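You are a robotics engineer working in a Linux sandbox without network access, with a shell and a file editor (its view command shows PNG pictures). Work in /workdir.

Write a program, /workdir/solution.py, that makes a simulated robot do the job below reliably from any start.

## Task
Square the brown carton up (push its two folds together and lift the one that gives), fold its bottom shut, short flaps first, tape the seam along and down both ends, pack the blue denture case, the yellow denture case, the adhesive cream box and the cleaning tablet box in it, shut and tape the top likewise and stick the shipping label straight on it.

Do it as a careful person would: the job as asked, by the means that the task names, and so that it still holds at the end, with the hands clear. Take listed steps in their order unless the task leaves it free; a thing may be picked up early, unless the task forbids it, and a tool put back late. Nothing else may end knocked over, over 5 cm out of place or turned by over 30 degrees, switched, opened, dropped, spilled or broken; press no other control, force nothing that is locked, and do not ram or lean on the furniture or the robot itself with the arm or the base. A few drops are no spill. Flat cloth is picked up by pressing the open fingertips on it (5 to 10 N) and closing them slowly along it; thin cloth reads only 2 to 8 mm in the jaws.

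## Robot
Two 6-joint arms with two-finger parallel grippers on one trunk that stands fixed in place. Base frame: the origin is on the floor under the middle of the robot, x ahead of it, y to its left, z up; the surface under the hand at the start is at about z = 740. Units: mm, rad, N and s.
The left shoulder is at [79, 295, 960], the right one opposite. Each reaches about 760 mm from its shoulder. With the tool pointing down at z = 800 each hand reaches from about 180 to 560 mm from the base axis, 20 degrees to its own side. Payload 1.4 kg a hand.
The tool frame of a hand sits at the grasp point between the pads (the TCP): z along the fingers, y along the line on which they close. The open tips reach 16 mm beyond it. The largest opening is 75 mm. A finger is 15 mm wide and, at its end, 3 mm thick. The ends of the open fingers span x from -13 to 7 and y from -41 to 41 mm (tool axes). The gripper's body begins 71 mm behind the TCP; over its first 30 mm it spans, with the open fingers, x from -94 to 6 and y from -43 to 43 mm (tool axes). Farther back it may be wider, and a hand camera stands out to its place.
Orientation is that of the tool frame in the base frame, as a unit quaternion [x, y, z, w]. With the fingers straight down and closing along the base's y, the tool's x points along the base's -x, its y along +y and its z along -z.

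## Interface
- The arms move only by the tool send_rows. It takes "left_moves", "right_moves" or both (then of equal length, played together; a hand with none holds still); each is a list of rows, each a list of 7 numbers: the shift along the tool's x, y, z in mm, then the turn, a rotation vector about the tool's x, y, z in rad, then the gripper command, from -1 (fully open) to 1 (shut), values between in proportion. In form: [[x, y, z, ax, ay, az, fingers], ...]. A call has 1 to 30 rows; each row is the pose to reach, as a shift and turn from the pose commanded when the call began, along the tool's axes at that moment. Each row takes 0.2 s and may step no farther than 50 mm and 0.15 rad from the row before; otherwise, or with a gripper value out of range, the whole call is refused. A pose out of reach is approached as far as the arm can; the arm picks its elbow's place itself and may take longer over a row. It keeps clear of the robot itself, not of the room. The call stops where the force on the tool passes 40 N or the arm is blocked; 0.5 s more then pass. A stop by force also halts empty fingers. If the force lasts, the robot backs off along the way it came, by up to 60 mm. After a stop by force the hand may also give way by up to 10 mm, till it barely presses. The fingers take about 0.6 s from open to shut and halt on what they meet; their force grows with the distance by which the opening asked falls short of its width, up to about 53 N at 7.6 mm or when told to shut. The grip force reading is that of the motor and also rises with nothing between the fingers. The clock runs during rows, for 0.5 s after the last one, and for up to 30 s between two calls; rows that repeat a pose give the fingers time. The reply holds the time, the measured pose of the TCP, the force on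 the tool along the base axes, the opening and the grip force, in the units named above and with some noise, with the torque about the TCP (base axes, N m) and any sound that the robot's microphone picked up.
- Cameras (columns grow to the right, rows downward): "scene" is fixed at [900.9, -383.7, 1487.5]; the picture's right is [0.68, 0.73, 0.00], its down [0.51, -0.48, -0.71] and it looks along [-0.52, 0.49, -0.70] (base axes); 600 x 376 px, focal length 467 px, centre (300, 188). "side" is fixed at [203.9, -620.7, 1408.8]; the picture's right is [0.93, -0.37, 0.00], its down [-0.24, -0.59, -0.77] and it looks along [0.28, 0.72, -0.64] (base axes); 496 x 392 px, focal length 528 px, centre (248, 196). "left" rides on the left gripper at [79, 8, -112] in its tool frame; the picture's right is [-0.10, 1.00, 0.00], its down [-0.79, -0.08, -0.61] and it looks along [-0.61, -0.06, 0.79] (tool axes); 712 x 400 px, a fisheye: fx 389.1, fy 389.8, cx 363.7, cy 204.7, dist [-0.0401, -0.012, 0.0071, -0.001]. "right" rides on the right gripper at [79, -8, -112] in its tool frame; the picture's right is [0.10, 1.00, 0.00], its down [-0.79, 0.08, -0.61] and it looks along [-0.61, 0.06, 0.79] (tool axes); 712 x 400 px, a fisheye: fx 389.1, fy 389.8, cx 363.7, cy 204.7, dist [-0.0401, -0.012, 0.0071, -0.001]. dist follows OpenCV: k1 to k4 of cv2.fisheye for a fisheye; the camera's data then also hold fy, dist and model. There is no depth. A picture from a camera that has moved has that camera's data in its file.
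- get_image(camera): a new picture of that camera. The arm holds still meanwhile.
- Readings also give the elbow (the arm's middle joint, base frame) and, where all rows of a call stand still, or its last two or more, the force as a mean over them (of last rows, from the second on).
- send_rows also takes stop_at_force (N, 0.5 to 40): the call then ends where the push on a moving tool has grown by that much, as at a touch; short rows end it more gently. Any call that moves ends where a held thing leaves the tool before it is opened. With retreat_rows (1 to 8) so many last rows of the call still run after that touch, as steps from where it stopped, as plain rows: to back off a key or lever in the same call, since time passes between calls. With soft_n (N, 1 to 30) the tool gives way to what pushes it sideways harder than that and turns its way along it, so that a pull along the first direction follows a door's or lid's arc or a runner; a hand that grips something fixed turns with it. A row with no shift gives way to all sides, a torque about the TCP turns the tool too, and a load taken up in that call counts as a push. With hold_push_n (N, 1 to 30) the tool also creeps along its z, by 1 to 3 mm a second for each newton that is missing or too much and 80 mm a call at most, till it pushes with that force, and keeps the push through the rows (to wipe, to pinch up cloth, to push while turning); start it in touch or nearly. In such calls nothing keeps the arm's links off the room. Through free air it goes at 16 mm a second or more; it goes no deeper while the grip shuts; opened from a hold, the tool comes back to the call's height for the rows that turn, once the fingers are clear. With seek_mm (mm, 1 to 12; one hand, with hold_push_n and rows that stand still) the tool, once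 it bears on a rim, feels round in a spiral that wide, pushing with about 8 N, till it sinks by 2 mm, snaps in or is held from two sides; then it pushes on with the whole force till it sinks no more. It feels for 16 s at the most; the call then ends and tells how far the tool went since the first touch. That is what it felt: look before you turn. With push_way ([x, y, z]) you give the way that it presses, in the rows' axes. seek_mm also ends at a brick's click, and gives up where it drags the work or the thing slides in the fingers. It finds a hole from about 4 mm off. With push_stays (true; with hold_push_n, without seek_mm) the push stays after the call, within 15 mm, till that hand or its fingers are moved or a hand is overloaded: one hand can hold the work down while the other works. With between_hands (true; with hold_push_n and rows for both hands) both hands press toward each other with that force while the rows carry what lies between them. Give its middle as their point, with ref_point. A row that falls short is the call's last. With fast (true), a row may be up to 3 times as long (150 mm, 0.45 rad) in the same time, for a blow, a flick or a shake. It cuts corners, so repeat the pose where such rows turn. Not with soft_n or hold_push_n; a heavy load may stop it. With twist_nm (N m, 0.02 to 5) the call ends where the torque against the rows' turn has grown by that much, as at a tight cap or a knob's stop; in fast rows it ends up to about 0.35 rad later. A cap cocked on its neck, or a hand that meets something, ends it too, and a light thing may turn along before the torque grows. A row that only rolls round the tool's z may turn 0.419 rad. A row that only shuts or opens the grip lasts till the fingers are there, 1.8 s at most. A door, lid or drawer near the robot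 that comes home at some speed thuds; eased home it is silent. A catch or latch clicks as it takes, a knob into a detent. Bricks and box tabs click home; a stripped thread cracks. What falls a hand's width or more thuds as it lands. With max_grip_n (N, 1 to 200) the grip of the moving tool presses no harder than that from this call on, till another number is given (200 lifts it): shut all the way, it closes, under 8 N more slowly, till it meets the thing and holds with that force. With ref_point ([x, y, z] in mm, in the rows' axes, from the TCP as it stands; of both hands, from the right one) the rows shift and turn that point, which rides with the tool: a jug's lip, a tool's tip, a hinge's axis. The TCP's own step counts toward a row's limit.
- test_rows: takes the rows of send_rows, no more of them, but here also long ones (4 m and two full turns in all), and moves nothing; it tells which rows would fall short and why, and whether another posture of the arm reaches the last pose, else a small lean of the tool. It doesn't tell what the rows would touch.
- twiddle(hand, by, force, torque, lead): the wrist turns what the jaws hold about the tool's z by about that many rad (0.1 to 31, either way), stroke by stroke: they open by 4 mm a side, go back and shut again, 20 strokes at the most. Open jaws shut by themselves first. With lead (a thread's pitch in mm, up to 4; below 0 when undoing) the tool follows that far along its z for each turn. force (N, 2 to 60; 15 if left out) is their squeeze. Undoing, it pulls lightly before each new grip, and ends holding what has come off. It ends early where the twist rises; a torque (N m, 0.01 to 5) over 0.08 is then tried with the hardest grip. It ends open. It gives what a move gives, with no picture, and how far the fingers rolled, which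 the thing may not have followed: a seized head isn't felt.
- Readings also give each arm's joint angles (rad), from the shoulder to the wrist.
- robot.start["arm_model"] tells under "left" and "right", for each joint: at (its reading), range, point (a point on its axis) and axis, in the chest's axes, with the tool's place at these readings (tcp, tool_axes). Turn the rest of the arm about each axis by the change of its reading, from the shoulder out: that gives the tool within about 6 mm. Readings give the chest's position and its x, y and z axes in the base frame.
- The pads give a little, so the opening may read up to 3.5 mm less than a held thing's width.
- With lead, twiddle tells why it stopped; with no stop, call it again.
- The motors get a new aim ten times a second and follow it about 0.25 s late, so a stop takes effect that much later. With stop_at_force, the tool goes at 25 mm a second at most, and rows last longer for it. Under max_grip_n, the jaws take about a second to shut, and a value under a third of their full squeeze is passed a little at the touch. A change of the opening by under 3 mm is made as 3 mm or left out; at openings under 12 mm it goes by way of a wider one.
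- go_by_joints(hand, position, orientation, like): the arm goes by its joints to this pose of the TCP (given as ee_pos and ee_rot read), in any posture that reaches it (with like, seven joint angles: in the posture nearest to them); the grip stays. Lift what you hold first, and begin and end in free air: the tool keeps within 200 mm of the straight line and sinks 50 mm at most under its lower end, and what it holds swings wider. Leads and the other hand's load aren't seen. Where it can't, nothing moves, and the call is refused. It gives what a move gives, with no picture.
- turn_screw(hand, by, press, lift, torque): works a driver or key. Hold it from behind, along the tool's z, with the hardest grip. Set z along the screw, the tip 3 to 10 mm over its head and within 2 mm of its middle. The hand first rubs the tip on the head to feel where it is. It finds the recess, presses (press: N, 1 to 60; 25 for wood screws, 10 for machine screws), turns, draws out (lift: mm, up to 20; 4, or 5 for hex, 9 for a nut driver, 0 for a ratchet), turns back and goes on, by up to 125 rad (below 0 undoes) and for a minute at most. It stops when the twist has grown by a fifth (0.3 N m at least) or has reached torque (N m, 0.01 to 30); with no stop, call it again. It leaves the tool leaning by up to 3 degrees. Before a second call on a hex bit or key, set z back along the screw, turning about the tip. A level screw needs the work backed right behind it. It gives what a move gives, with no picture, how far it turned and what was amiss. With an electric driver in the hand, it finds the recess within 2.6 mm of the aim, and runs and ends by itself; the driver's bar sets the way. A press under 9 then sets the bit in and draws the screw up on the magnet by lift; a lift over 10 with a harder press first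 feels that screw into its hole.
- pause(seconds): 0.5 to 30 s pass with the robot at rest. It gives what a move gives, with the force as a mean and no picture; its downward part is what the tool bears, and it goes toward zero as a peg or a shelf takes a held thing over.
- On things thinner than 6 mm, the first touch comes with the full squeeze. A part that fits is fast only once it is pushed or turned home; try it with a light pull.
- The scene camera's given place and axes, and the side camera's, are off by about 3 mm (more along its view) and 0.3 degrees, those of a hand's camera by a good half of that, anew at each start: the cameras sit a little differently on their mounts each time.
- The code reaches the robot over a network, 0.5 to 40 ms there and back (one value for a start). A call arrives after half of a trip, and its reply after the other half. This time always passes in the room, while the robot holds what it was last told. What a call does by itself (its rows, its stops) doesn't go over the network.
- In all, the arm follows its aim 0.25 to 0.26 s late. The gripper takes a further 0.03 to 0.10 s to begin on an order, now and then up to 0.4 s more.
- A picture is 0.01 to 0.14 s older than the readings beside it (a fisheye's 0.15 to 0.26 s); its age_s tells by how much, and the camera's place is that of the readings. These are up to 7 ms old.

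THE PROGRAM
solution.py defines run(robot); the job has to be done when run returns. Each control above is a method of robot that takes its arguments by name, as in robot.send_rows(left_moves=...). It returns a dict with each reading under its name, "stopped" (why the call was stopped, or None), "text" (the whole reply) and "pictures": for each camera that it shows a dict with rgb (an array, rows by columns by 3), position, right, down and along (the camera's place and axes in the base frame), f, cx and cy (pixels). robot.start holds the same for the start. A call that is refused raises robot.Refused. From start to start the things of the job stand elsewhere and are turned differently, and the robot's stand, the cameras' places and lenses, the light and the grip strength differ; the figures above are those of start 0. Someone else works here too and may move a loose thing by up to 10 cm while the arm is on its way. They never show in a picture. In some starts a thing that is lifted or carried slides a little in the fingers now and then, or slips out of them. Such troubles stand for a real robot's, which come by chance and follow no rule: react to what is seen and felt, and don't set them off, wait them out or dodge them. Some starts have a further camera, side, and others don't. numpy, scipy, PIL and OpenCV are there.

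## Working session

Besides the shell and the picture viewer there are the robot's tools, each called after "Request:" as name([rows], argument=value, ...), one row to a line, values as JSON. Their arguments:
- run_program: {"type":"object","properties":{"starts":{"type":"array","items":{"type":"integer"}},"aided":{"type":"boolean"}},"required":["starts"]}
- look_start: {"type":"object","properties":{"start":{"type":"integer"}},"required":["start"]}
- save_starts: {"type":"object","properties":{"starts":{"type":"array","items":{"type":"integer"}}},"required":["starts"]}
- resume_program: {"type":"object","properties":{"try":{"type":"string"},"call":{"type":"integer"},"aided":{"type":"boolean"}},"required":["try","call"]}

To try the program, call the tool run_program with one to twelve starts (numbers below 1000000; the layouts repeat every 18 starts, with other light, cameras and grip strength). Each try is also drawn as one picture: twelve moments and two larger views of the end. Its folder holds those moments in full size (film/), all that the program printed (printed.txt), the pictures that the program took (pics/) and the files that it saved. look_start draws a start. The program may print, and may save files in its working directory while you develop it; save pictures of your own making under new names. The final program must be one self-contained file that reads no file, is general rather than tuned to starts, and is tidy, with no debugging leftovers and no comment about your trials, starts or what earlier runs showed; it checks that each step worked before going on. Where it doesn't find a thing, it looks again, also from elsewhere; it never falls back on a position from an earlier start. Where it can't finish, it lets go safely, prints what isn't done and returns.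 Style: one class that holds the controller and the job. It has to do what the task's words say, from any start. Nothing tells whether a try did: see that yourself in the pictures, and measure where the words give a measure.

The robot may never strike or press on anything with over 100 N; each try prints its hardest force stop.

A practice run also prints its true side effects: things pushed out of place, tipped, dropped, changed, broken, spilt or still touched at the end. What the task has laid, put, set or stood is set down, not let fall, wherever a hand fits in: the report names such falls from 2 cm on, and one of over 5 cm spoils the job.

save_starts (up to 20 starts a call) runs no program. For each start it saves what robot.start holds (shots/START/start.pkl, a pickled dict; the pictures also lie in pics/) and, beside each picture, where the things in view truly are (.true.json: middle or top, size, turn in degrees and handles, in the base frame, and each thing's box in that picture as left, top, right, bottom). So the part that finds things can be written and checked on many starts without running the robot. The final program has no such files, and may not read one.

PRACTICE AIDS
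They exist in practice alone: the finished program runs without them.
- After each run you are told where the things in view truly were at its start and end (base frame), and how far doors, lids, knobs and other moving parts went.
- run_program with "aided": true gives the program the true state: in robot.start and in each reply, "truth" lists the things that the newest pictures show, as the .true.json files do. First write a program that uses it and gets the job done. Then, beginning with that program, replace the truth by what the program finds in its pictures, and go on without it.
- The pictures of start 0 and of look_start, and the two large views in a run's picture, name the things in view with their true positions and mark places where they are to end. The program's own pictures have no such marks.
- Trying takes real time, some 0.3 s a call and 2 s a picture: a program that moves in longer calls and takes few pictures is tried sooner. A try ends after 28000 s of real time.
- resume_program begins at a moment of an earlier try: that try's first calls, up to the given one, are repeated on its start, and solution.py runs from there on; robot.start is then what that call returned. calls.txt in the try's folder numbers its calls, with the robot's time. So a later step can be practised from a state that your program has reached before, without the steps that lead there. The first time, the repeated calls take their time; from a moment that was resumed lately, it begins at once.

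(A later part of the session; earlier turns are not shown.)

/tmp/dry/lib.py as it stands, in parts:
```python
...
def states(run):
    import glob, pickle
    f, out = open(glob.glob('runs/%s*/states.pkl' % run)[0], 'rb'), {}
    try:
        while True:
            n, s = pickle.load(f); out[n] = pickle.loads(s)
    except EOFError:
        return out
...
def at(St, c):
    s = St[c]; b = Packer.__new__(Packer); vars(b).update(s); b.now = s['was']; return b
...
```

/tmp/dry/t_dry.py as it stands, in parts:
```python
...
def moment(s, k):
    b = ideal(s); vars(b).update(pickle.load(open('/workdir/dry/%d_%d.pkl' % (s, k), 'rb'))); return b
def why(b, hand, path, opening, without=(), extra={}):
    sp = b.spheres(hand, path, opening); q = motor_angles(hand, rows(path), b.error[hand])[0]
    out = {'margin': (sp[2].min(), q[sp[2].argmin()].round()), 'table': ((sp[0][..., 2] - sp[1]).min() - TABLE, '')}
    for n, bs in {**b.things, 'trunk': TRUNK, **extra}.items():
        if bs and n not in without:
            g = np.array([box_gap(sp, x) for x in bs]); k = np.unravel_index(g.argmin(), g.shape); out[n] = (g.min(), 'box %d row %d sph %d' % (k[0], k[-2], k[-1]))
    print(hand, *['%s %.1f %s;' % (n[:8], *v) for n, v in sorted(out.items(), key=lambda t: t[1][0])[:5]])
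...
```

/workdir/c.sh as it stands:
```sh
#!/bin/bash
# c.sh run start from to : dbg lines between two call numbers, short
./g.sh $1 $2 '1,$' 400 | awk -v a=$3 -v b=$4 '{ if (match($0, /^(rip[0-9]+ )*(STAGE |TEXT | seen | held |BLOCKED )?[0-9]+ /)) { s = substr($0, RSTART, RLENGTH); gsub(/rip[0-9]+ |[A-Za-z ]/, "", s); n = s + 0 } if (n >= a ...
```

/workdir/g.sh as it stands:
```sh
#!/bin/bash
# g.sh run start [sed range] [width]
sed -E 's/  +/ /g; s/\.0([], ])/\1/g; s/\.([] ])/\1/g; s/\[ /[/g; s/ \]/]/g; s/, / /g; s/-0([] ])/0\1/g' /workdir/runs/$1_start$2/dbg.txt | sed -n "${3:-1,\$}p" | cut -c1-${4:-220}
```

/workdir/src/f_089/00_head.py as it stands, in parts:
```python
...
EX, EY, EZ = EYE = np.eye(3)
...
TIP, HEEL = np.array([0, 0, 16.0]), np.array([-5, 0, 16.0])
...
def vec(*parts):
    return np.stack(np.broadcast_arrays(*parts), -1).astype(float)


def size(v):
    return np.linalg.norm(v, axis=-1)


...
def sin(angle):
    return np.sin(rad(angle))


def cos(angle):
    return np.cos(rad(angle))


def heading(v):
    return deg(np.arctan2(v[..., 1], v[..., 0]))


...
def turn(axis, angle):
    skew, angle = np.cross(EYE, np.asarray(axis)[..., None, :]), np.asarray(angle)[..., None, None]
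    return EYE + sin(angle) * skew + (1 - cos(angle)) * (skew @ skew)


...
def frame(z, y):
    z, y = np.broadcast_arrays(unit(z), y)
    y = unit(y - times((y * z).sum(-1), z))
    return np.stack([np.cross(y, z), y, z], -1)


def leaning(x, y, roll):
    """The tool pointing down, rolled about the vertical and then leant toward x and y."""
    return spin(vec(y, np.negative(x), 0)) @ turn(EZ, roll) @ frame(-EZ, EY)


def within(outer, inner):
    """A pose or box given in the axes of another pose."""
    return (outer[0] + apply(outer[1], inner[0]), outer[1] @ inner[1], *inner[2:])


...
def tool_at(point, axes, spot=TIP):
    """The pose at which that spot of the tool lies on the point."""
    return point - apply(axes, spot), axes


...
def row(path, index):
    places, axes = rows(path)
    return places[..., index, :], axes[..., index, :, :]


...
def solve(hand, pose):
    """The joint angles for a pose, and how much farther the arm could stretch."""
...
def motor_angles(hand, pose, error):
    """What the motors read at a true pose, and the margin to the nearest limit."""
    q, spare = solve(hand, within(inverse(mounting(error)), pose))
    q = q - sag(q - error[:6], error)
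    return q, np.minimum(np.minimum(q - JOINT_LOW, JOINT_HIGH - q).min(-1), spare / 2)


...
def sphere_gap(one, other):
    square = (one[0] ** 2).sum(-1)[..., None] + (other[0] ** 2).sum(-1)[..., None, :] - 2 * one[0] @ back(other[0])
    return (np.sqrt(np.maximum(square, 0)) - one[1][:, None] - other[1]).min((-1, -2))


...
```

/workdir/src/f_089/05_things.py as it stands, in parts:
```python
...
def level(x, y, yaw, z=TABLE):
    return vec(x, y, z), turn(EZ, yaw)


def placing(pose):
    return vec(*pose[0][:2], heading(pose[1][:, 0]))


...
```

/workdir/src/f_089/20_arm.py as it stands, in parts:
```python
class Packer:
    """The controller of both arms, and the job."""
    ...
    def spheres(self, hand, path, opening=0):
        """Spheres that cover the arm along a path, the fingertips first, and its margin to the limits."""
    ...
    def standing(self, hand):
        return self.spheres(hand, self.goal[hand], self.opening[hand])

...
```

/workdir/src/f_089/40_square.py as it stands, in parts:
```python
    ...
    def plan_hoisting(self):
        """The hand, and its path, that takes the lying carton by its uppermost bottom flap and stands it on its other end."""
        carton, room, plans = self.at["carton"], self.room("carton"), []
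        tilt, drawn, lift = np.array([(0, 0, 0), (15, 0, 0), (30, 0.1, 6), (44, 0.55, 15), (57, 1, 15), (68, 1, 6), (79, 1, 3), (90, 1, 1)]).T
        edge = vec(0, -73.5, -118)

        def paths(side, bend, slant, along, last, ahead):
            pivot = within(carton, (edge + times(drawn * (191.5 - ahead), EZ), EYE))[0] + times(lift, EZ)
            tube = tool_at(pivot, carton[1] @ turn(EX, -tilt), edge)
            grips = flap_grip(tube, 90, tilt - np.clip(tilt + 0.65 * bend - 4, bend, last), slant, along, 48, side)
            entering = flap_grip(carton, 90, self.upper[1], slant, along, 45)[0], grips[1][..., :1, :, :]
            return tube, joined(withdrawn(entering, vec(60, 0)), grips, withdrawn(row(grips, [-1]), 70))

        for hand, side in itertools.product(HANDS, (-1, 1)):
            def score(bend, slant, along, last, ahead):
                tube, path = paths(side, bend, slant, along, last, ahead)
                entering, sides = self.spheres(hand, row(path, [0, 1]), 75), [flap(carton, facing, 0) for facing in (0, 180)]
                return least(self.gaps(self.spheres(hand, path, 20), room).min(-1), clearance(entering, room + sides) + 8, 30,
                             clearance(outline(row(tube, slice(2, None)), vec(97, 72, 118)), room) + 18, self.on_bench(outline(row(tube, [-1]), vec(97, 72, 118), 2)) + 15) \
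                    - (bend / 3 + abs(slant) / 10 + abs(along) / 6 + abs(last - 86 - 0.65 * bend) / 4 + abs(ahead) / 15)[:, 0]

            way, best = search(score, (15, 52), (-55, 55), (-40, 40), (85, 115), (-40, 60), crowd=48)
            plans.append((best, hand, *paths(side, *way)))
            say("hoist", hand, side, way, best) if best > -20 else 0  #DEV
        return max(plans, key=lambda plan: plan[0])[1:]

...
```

```bash
cd /workdir && cat > t.py <<'E'
from t_dry import *
def across(carton, along, out, up, lean):
    heel, axes = within(within(carton, level(along, 0, 0, 46)), (vec(0, 16 - out, up), frame(vec(0, sin(lean), -cos(lean)), EX)))
    excess = np.clip(solve("right", tool_at(heel, axes))[0][..., 5] - 107, 0, lean / 2 - 11)
    return tool_at(heel, axes @ turn(EZ, -excess), HEEL)
b=moment(12,8); H=np.arange(0,60.); A=[];Y=[]
for z in 790,859:
  for x in 330,370,410,450:
    o=[]
    for y in -60,0,60,120,180,230:
        q,m=motor_angles('right',across(level(x,y,H[:,None],z), vec(15,15,15,15,-15), vec(11,-32,0,92,14), vec(100,60,0,50,0), vec(60,56,38,38,38)),b.error['right'])
        ok=(m+vec(0,0,0,4,0)).min(1)>=3; o.append('%2d..%2d'%(H[ok].min(),H[ok].max()) if ok.any() else '   -  ')
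        if ok.any(): d=vec(x-60,y+300); A.append([1,size(d),z]); Y.append(H[ok].max()-heading(d))
    print(z,x,*o)
c=np.linalg.lstsq(np.array(A),np.array(Y),rcond=None)[0]; print([round(k,4) for k in c],np.abs(np.array(A)@c-Y).max())
E
python3 t.py; grep -h "^station" runs/088*/dbg.txt | awk '{print $2,$3,$4,$5}' | tr '\n' ' ' | cut -c1-900
```

```text
790 330  0..37  5..41 12..43 18..43 22..38 26..27
790 370  0..31  2..35  9..37 15..36 19..31    -  
790 410  0..26  0..30  6..31 12..28 17..19    -  
790 450  0..21  0..24  4..24  9..20    -      -  
859 330  0..28  5..34 12..38 18..37 22..33    -  
859 370  0..24  2..29  9..32 14..30 19..25    -  
859 410  0..20  0..25  6..25 12..24    -      -  
859 450  0..16  0..18  4..18  9..14    -      -  
[np.float64(96.9607), np.float64(-0.1128), np.float64(-0.0733)] 8.004181975370788
[368.5 166.7 28.7] -15.2 [368.5 166.7 28.7] -15.2 [405.5 143.8 26.9] -2.1 [405.5 143.8 26.9] -2.1 [404.7 144.4 27. ] [405.5 143.8 26.9] -2.1 [398.7 143.9 26.5] -7.6 [359.9 -0. 19.5] 18.5 [341.1 -13.5 20.3] 19.6 [394.8 33.9 23.3] 27.0 [394.8 33.9 23.3] 27.0 [349.3 36. 26.4] 25.5 [349. 38.9 26.7] 24.9 [411.2 13.3 22.6] 37.0 [411.2 13.3 22.6] 37.0 [379.8 90.9 27.7] 16.1 [370.8 68.4 27.9] 22.7 [401.3 45.1 27.4] 33.9 [401.3 45.1 27.4] 33.9 [423.2 45.5 20.8] 15.4 [423.2 45.5 20.8] 15.4 [417.6 31.1 16.8] 10.0 [417.7 32.5 16.8] 10.0 [431.8 34.4 19.5] 22.2 [431.8 34.4 19.5] 22.2 [412.7 55.1 19.8] 23.2 [412.7 55.1 19.8] 23.2 [427. 48. 22.3] 35.5 [427. 48. 22.3] 35.5 [389.2 -23.2 15.5] 25.6 [389.2 -23.2 15.5] 25.6 [408. -54.3 19.5] 28.3 [409.1 -55.8 19.2] 28.7 
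```

```bash
cd /workdir && ./c.sh 089 79 1055 1098 | cut -c1-200 | grep -v "^ label \["; grep -H "^rub\|^label \[" runs/08[89]*/dbg.txt | sed 's/runs.//; s/.dbg.txt//' | tr -s ' ' | tr '\n' ';'; cat > t.py <<'E'
from t_dry import *
St=states('089_start79'); b=at(St,1097); spot=within(b.at["carton"], (vec(0, 0, 50), EYE)); print(placing(spot))
for x in -20,0,20:
  for y in 0,-20,-35:
    p=within(spot, tool_at(vec(vec(45,45,0,-50), 0, vec(30,0,0,0)), leaning(x, y, 0)))
    print(x,y,sphere_gap(b.spheres('left',p,40),b.standing('right')).round(),end=' '); why(b,'left',p,40,('carton',))
E
python3 t.py | cut -c1-200
```

```text
 seen 1055 carton q95 [450 -16 789] 28 err [2 -3 2] [0 0 0] shear 0 +0 flaps [90 90 90 90] [0 2 -8 1]
STAGE 1055 1619s label
label [19.6 35.3 21.6 -0.7] 12.4
 seen 1058 label q85 [3.2 -3.5 0.4]
1069 gripped [450 -16 748] 28 |r [-38 -2 9] e [1 -2 2] 1 F [2 1 0]
1072 peeled [450 -16 748] 28 |r [-11 -1 111] e [0 -1 1] 0 F [0 0 0]
 label at [12.3 -21.4 -3.7] q3
1081 over [0 -69 -51] |r [28 4 118] e [-1 4 -2] 0 F [0 0 0]
1087 laying [0 -69 -51] |r [4 2 72] e [0 2 2] 1 F [2 0 -1]
1093 laying [0 -69 -51] |r [-33 0 23] e [0 0 -2] 0 F [-2 0 1]
1097 laying [0 -69 -51] |r [-39 0 12] e [2 0 4] 1 F [0 0 0]
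rub [-5.4 0 180.9] -11.8
travel left -15 [45 -5 -5]
STAGE 1097 1654s TROUBLE the left arm finds no way
088_start48:label [14.8 34.9 3.6 0.7] -14.7;088_start48:label [ 0.6 35. 23.4 0.7] 16.0;088_start48:label [ 9.3 44.3 11.1 -0.8] 14.4;088_start48:label [10.1 35. 7.3 0.8] -21.7;088_start48:label [10.6 35. 14.8 0.8] -20.5;088_start48:label [ 0.8 35. 42.4 0.3] -12.4;088_start51:label [28.2 35. 34.5 -0.7] 8.6;088_start51:rub [-3.4 0. -0.9] 23.9;088_start56:label [45. 35. 27.9 -1. ] 6.3;088_start56:rub [1.6 0. 1. ] 9.9;088_start57:label [28.6 34.9 0.9 0.8] 14.1;088_start57:rub [-7.5 0. -0.3] 22.5;088_start63:label [14.4 34.8 -0.1 -0.5] 17.1;088_start63:rub [2.5 0. 1. ] 11.8;088_start67:label [25.5 35.2 15.5 0. ] 12.3;088_start67:rub [ 3.5 0. -0.7] 19.8;088_start71:label [22. 37.8 -0.5 -0.5] 14.9;088_start71:rub [ -1.9 0. 181. ] -13.3;089_start76:label [20.6 35. -0.1 -0.6] 15.9;089_start76:rub [3.6 0. 0.7] 9.2;089_start77:label [26.9 35.1 0. 0.8] 14.6;089_start77:rub [-7.8 0. -0.9] 22.4;089_start78:label [28.8 34.9 0.2 0.4] 14.2;089_start78:rub [-6.3 0. -0.8] 22.9;089_start79:label [19.6 35.3 21.6 -0.7] 12.4;089_start79:rub [ -5.4 0. 180.9] -11.8;089_start79:label [15.8 35.1 26.9 -0.9] 12.3;089_start79:label [28.2 35. 1.1 0.7] 14.2;089_start79:label [22.6 35.2 35.3 0.7] 5.7;089_start79:label [22.6 34.8 35.7 0.5] 5.7;089_start79:label [26. 35.1 7.7 0.3] 13.5;089_start79:label [20.5 35. 42.3 0.3] -2.4;089_start79:label [20.4 35.2 41.8 0.1] -2.3;089_start79:label [14.6 35. 33.8 0.2] -14.0;089_start79:label [23.8 34.8 39.7 -0.5] -19.3;089_start80:label [20.4 35.2 29.1 0.7] -11.2;089_start80:rub [0. 0. 0.9] 25.0;089_start83:label [28.8 35. -0. 0.5] 14.2;089_start83:rub [-5.1 0. -0.8] 18.1;089_start86:label [18.5 35.1 0. 0.6] 16.3;089_start86:rub [-7.5 0. -0.7] 22.5;089_start88:label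 [22.8 44.6 0.1 -0.5] 13.5;089_start88:rub [-5.4 0. 1. ] 14.4;089_start89:label [23.5 35. -0.1 0.2] 15.3;089_start89:rub [-2.6 0. -1. ] 15.6;[451.9 -19.3  27.5]
-20 0 [82. 79. 36.  8.] left margin -37.6 [ 26.  77.  14. 103.  75.  53.]; trunk 67.7 box 2 row 3 sph 51; table 99.9 ; gun 104.1 box 2 row 1 sph 0; lever 124.0 box 0 row 0 sph 51;
-20 -20 [82. 80. 36.  2.] left margin -4.9 [22. 76. 14. 89. 62. 51.]; trunk 45.7 box 2 row 3 sph 51; gun 85.5 box 2 row 3 sph 24; table 92.6 ; lever 113.3 box 0 row 0 sph 51;
-20 -35 [79. 80. 36.  0.] left margin 20.0 [19. 55. 59. 53. 52. 53.]; trunk 43.2 box 2 row 3 sph 51; gun 66.9 box 2 row 3 sph 24; table 87.5 ; lever 99.5 box 0 row 0 sph 51;
0 0 [ 56.  49.  15. -26.] left margin -17.3 [31. 73. 14. 94. 91. 59.]; trunk 49.7 box 2 row 3 sph 51; table 101.0 ; gun 104.6 box 2 row 1 sph 0; lever 136.3 box 0 row 0 sph 51;
0 -20 [66. 51. 12. -0.] left margin 19.4 [27. 50. 58. 56. 79. 57.]; trunk 39.2 box 2 row 3 sph 51; table 93.5 ; gun 98.9 box 2 row 1 sph 22; lever 115.8 box 0 row 0 sph 51;
0 -35 [64. 54. 19. -6.] left trunk 41.3 box 2 row 3 sph 51; margin 46.6 [24. 39. 83. 29. 70. 58.]; gun 79.6 box 2 row 1 sph 22; table 88.3 ; lever 106.7 box 0 row 0 sph 51;
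20 0 [ 14.  -8. -24. -32.] left margin 2.6 [ 37.  63.  30.  79. 109.  64.]; trunk 41.3 box 2 row 3 sph 51; table 99.2 ; gun 104.1 box 2 row 1 sph 2; lever 145.0 box 0 row 1 sph 51;
20 -20 [  9.   2. -21.  -6.] left trunk 39.2 box 2 row 2 sph 51; margin 42.6 [33. 37. 80. 35. 98. 60.]; table 91.9 ; gun 98.3 box 2 row 1 sph 22; lever 122.7 box 0 row 0 sph 51;
20 -35 [ 14.  10. -10.  -4.] left trunk 42.1 box 2 row 2 sph 51; margin 49.1 [ 42.  25. 116.  -0.  97.  69.]; gun 79.1 box 2 row 1 sph 22; table 86.8 ; lever 113.8 box 0 row 0 sph 51;
```

```bash
cd /workdir && grep -h "^squaring\|^hoist\|seen.*carton" runs/088_start48/dbg.txt | head -9 | cut -c1-120; echo; grep -h "^squaring\|^hoist\|seen.*carton" runs/089_start84/dbg.txt | head -5| cut -c1-120; cat > t.py <<'E'
from t_dry import *
import inspect,textwrap
src=textwrap.dedent(inspect.getsource(Packer.plan_hoisting)).replace('if best > -20 else 0','')
exec(src,vars(S)); 
St=states('089_start84'); b=at(St,168); print(b.at['carton'][0],heading(-b.at['carton'][1][:,2]),b.shear,b.upper)
hand,tube,path=S.plan_hoisting(b)
for k in 0,1,2,4,9,10: why(b,hand,row(path,k),20,('carton',))
E
python3 t.py | cut -c1-200
```

```text
  seen 92 carton q100 [324. 321. 746.] -59 err [-1.  1. -0.] [-0. -0. -0.] shear -88.0 +0 flaps [-0.  0.  0.  0.] [0. 0.
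squaring [ 11.5   5.2 -13.5 109.7   4.7 -29.7  39.9  22.2] -12.3
  seen 99 carton q91 [324. 321. 746.] -59 err [-0.  1. -0.] [-0. -0.  0.] shear -88.0 +0 flaps [-0.  0.  0.  0.] [0. 0. 
  seen 126 carton q92 [322. 297. 789.] -68 err [ 1. -2. -1.] [-0.  0.  1.] shear -49.6 -1 flaps [-0.  0.  0.  0.] [ 0.  
squaring [  0.1   0.  -19.9  97.7   5.  -30.   36.6  20.4] 1.4
  seen 133 carton q88 [322. 297. 789.] -68 err [ 1. -2.  0.] [-0.  0. -0.] shear -49.6 +1 flaps [-0.  0.  0.  0.] [ 0.  
  seen 172 carton q90 [324. 258. 814.] -86 err [-1. -1. -0.] [ 0. -0.  1.] shear 2.0 +0 flaps [-0.  0.  0.  0.] [ 0.  0.
  seen 217 carton q89 [324. 264. 859.] 97 err [-2. -2. -0.] [ 0.  0. -0.] shear -3.4 +0 flaps [ 0.  0. -0. -7.] [ 0.  2.
  seen 236 carton q85 [368. 175. 859.] 29 err [-0. -2. -0.] [0. 0. 1.] shear -3.0 +0 flaps [ 0.  0. -0. -7.] [-1.  0.  2

  seen 90 carton q100 [324. 321. 746.] -59 err [-1.  0. -0.] [-0. -0. -1.] shear -88.0 +0 flaps [-0.  0.  0.  0.] [0. 0.
squaring [ 16.3   8.   -9.8 119.6   3.  -29.2  39.9  23.1] -12.7
  seen 97 carton q89 [324. 321. 746.] -59 err [-2. -0. -0.] [-0.  0. -0.] shear -88.0 +0 flaps [-0.  0.  0.  0.] [0. 0. 
  seen 146 carton q87 [340. 274. 814.] -70 err [-4. -1. -0.] [-0. -0. -1.] shear 2.0 +0 flaps [-0.  0.  1.  1.] [ 0.  0.
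hoist left 1 [ 16.7   6.5 -37.3  85.   -1.5] -19.7
[336.3 273.3 813.5] 19.365076514433245 1.9 [0. 0. 0. 0.]
hoist left -1 [ 52.  -46.5   5.9 101.   -9.7] -40.8
hoist left 1 [ 16.7   6.5 -37.3  85.   -1.5] -19.7
hoist right -1 [ 15.   55.  -40.   85.  -32.5] -32.4
hoist right 1 [ 15.   43.8 -40.   85.5  -0. ] -49.8
left trunk -3.0 box 0 row 0 sph 48; margin 18.5 [ 84.  24. 133.  70. 152.  53.]; table 119.0 ; lever 234.0 box 0 row 0 sph 51; adhesive 236.4 box 0 row 0 sph 1;
left trunk -4.2 box 2 row 0 sph 47; margin 17.8 [ 69.  17. 144.  35. 160.  20.]; table 119.3 ; adhesive 191.2 box 0 row 0 sph 1; lever 228.5 box 0 row 0 sph 51;
left trunk -4.0 box 2 row 0 sph 47; margin 17.8 [ 69.  14. 144.  39. 160.  20.]; table 133.1 ; adhesive 199.6 box 0 row 0 sph 1; lever 221.7 box 0 row 0 sph 51;
left margin 41.2 [ 42. -12. 133.  34. 137. -32.]; trunk 55.7 box 2 row 0 sph 51; wall 146.7 box 0 row 0 sph 50; lever 161.7 box 0 row 0 sph 51; table 222.3 ;
left margin 16.8 [ 15.  21.  87.  71.  96. -51.]; trunk 50.9 box 2 row 0 sph 51; label 178.7 box 0 row 0 sph 0; table 197.6 ; adhesive 205.1 box 0 row 0 sph 1;
left margin 0.4 [ 17.  22.  70.  88.  96. -49.]; trunk 50.5 box 2 row 0 sph 51; label 229.7 box 0 row 0 sph 0; lever 240.7 box 0 row 0 sph 51; wall 262.9 box 0 row 0 sph 51;
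```

```bash
cd /workdir && ls && wc -l f/*
```

```text
__pycache__
b.sh
bench.pkl
c.sh
cal.pkl
d.sh
dbg.txt
dev.py
dg.py
dry
dry.sh
ds.sh
e.py
e.sh
e0.py
e1.py
e10.py
e11.py
e12.py
e13.py
e14.py
e15.py
e2.py
e3.py
e4.py
e5.py
e6.py
e7.py
e8.py
e9.py
ed.py
f
f1.py
f2.py
fake.py
g.sh
kin.py
lay.py
lib.py
m.sh
mont.py
mv.py
okbad.pkl
p.sh
pics
plot.py
r.sh
roll.pkl
runs
shots
solution.py
src
start0
states.pkl
t.py
t_a.py
t_arm.py
t_ba.py
t_ba2.py
t_ba3.py
t_ba4.py
t_ba5.py
t_ba6.py
t_ba7.py
t_ba8.py
t_ba9.py
t_bench.py
t_body.py
t_body2.py
t_body3.py
t_bw.py
t_cal.py
t_cal2.py
t_cam.py
t_col.py
t_dk.py
t_dry.py
t_f.py
t_first.py
t_fix.py
t_fr.py
t_fr2.py
t_fr3.py
t_grip.py
t_gs.py
t_gun.py
t_hold.py
t_ik.py
t_j.py
t_kp.py
t_loc.py
t_ov.py
t_pack.py
t_pic.py
t_pk.py
t_pnp.py
t_reach.py
t_rect.py
t_rip.py
t_ro.py
t_st.py
t_tape.py
t_tape2.py
t_tk.py
t_tp.py
t_tr.py
t_turn.py
t_v.py
t_w.py
t_why.py
t_x.py
t_z.py
v
x0.py
x1.py
x2.py
x3.py
x4.py
x4h.py
x5.py
x6.py
x7.py
x8.py
z.py
   264 f/00_head.py
   184 f/05_things.py
   122 f/10_see.py
   285 f/20_arm.py
   163 f/30_look.py
   119 f/35_find.py
   153 f/40_square.py
   223 f/50_close.py
    59 f/55_turn.py
   157 f/60_gun.py
   151 f/70_pack.py
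    87 f/80_label.py
    46 f/85_job.py
    31 f/dev0.py
    82 f/dev1.py
  2126 total
```

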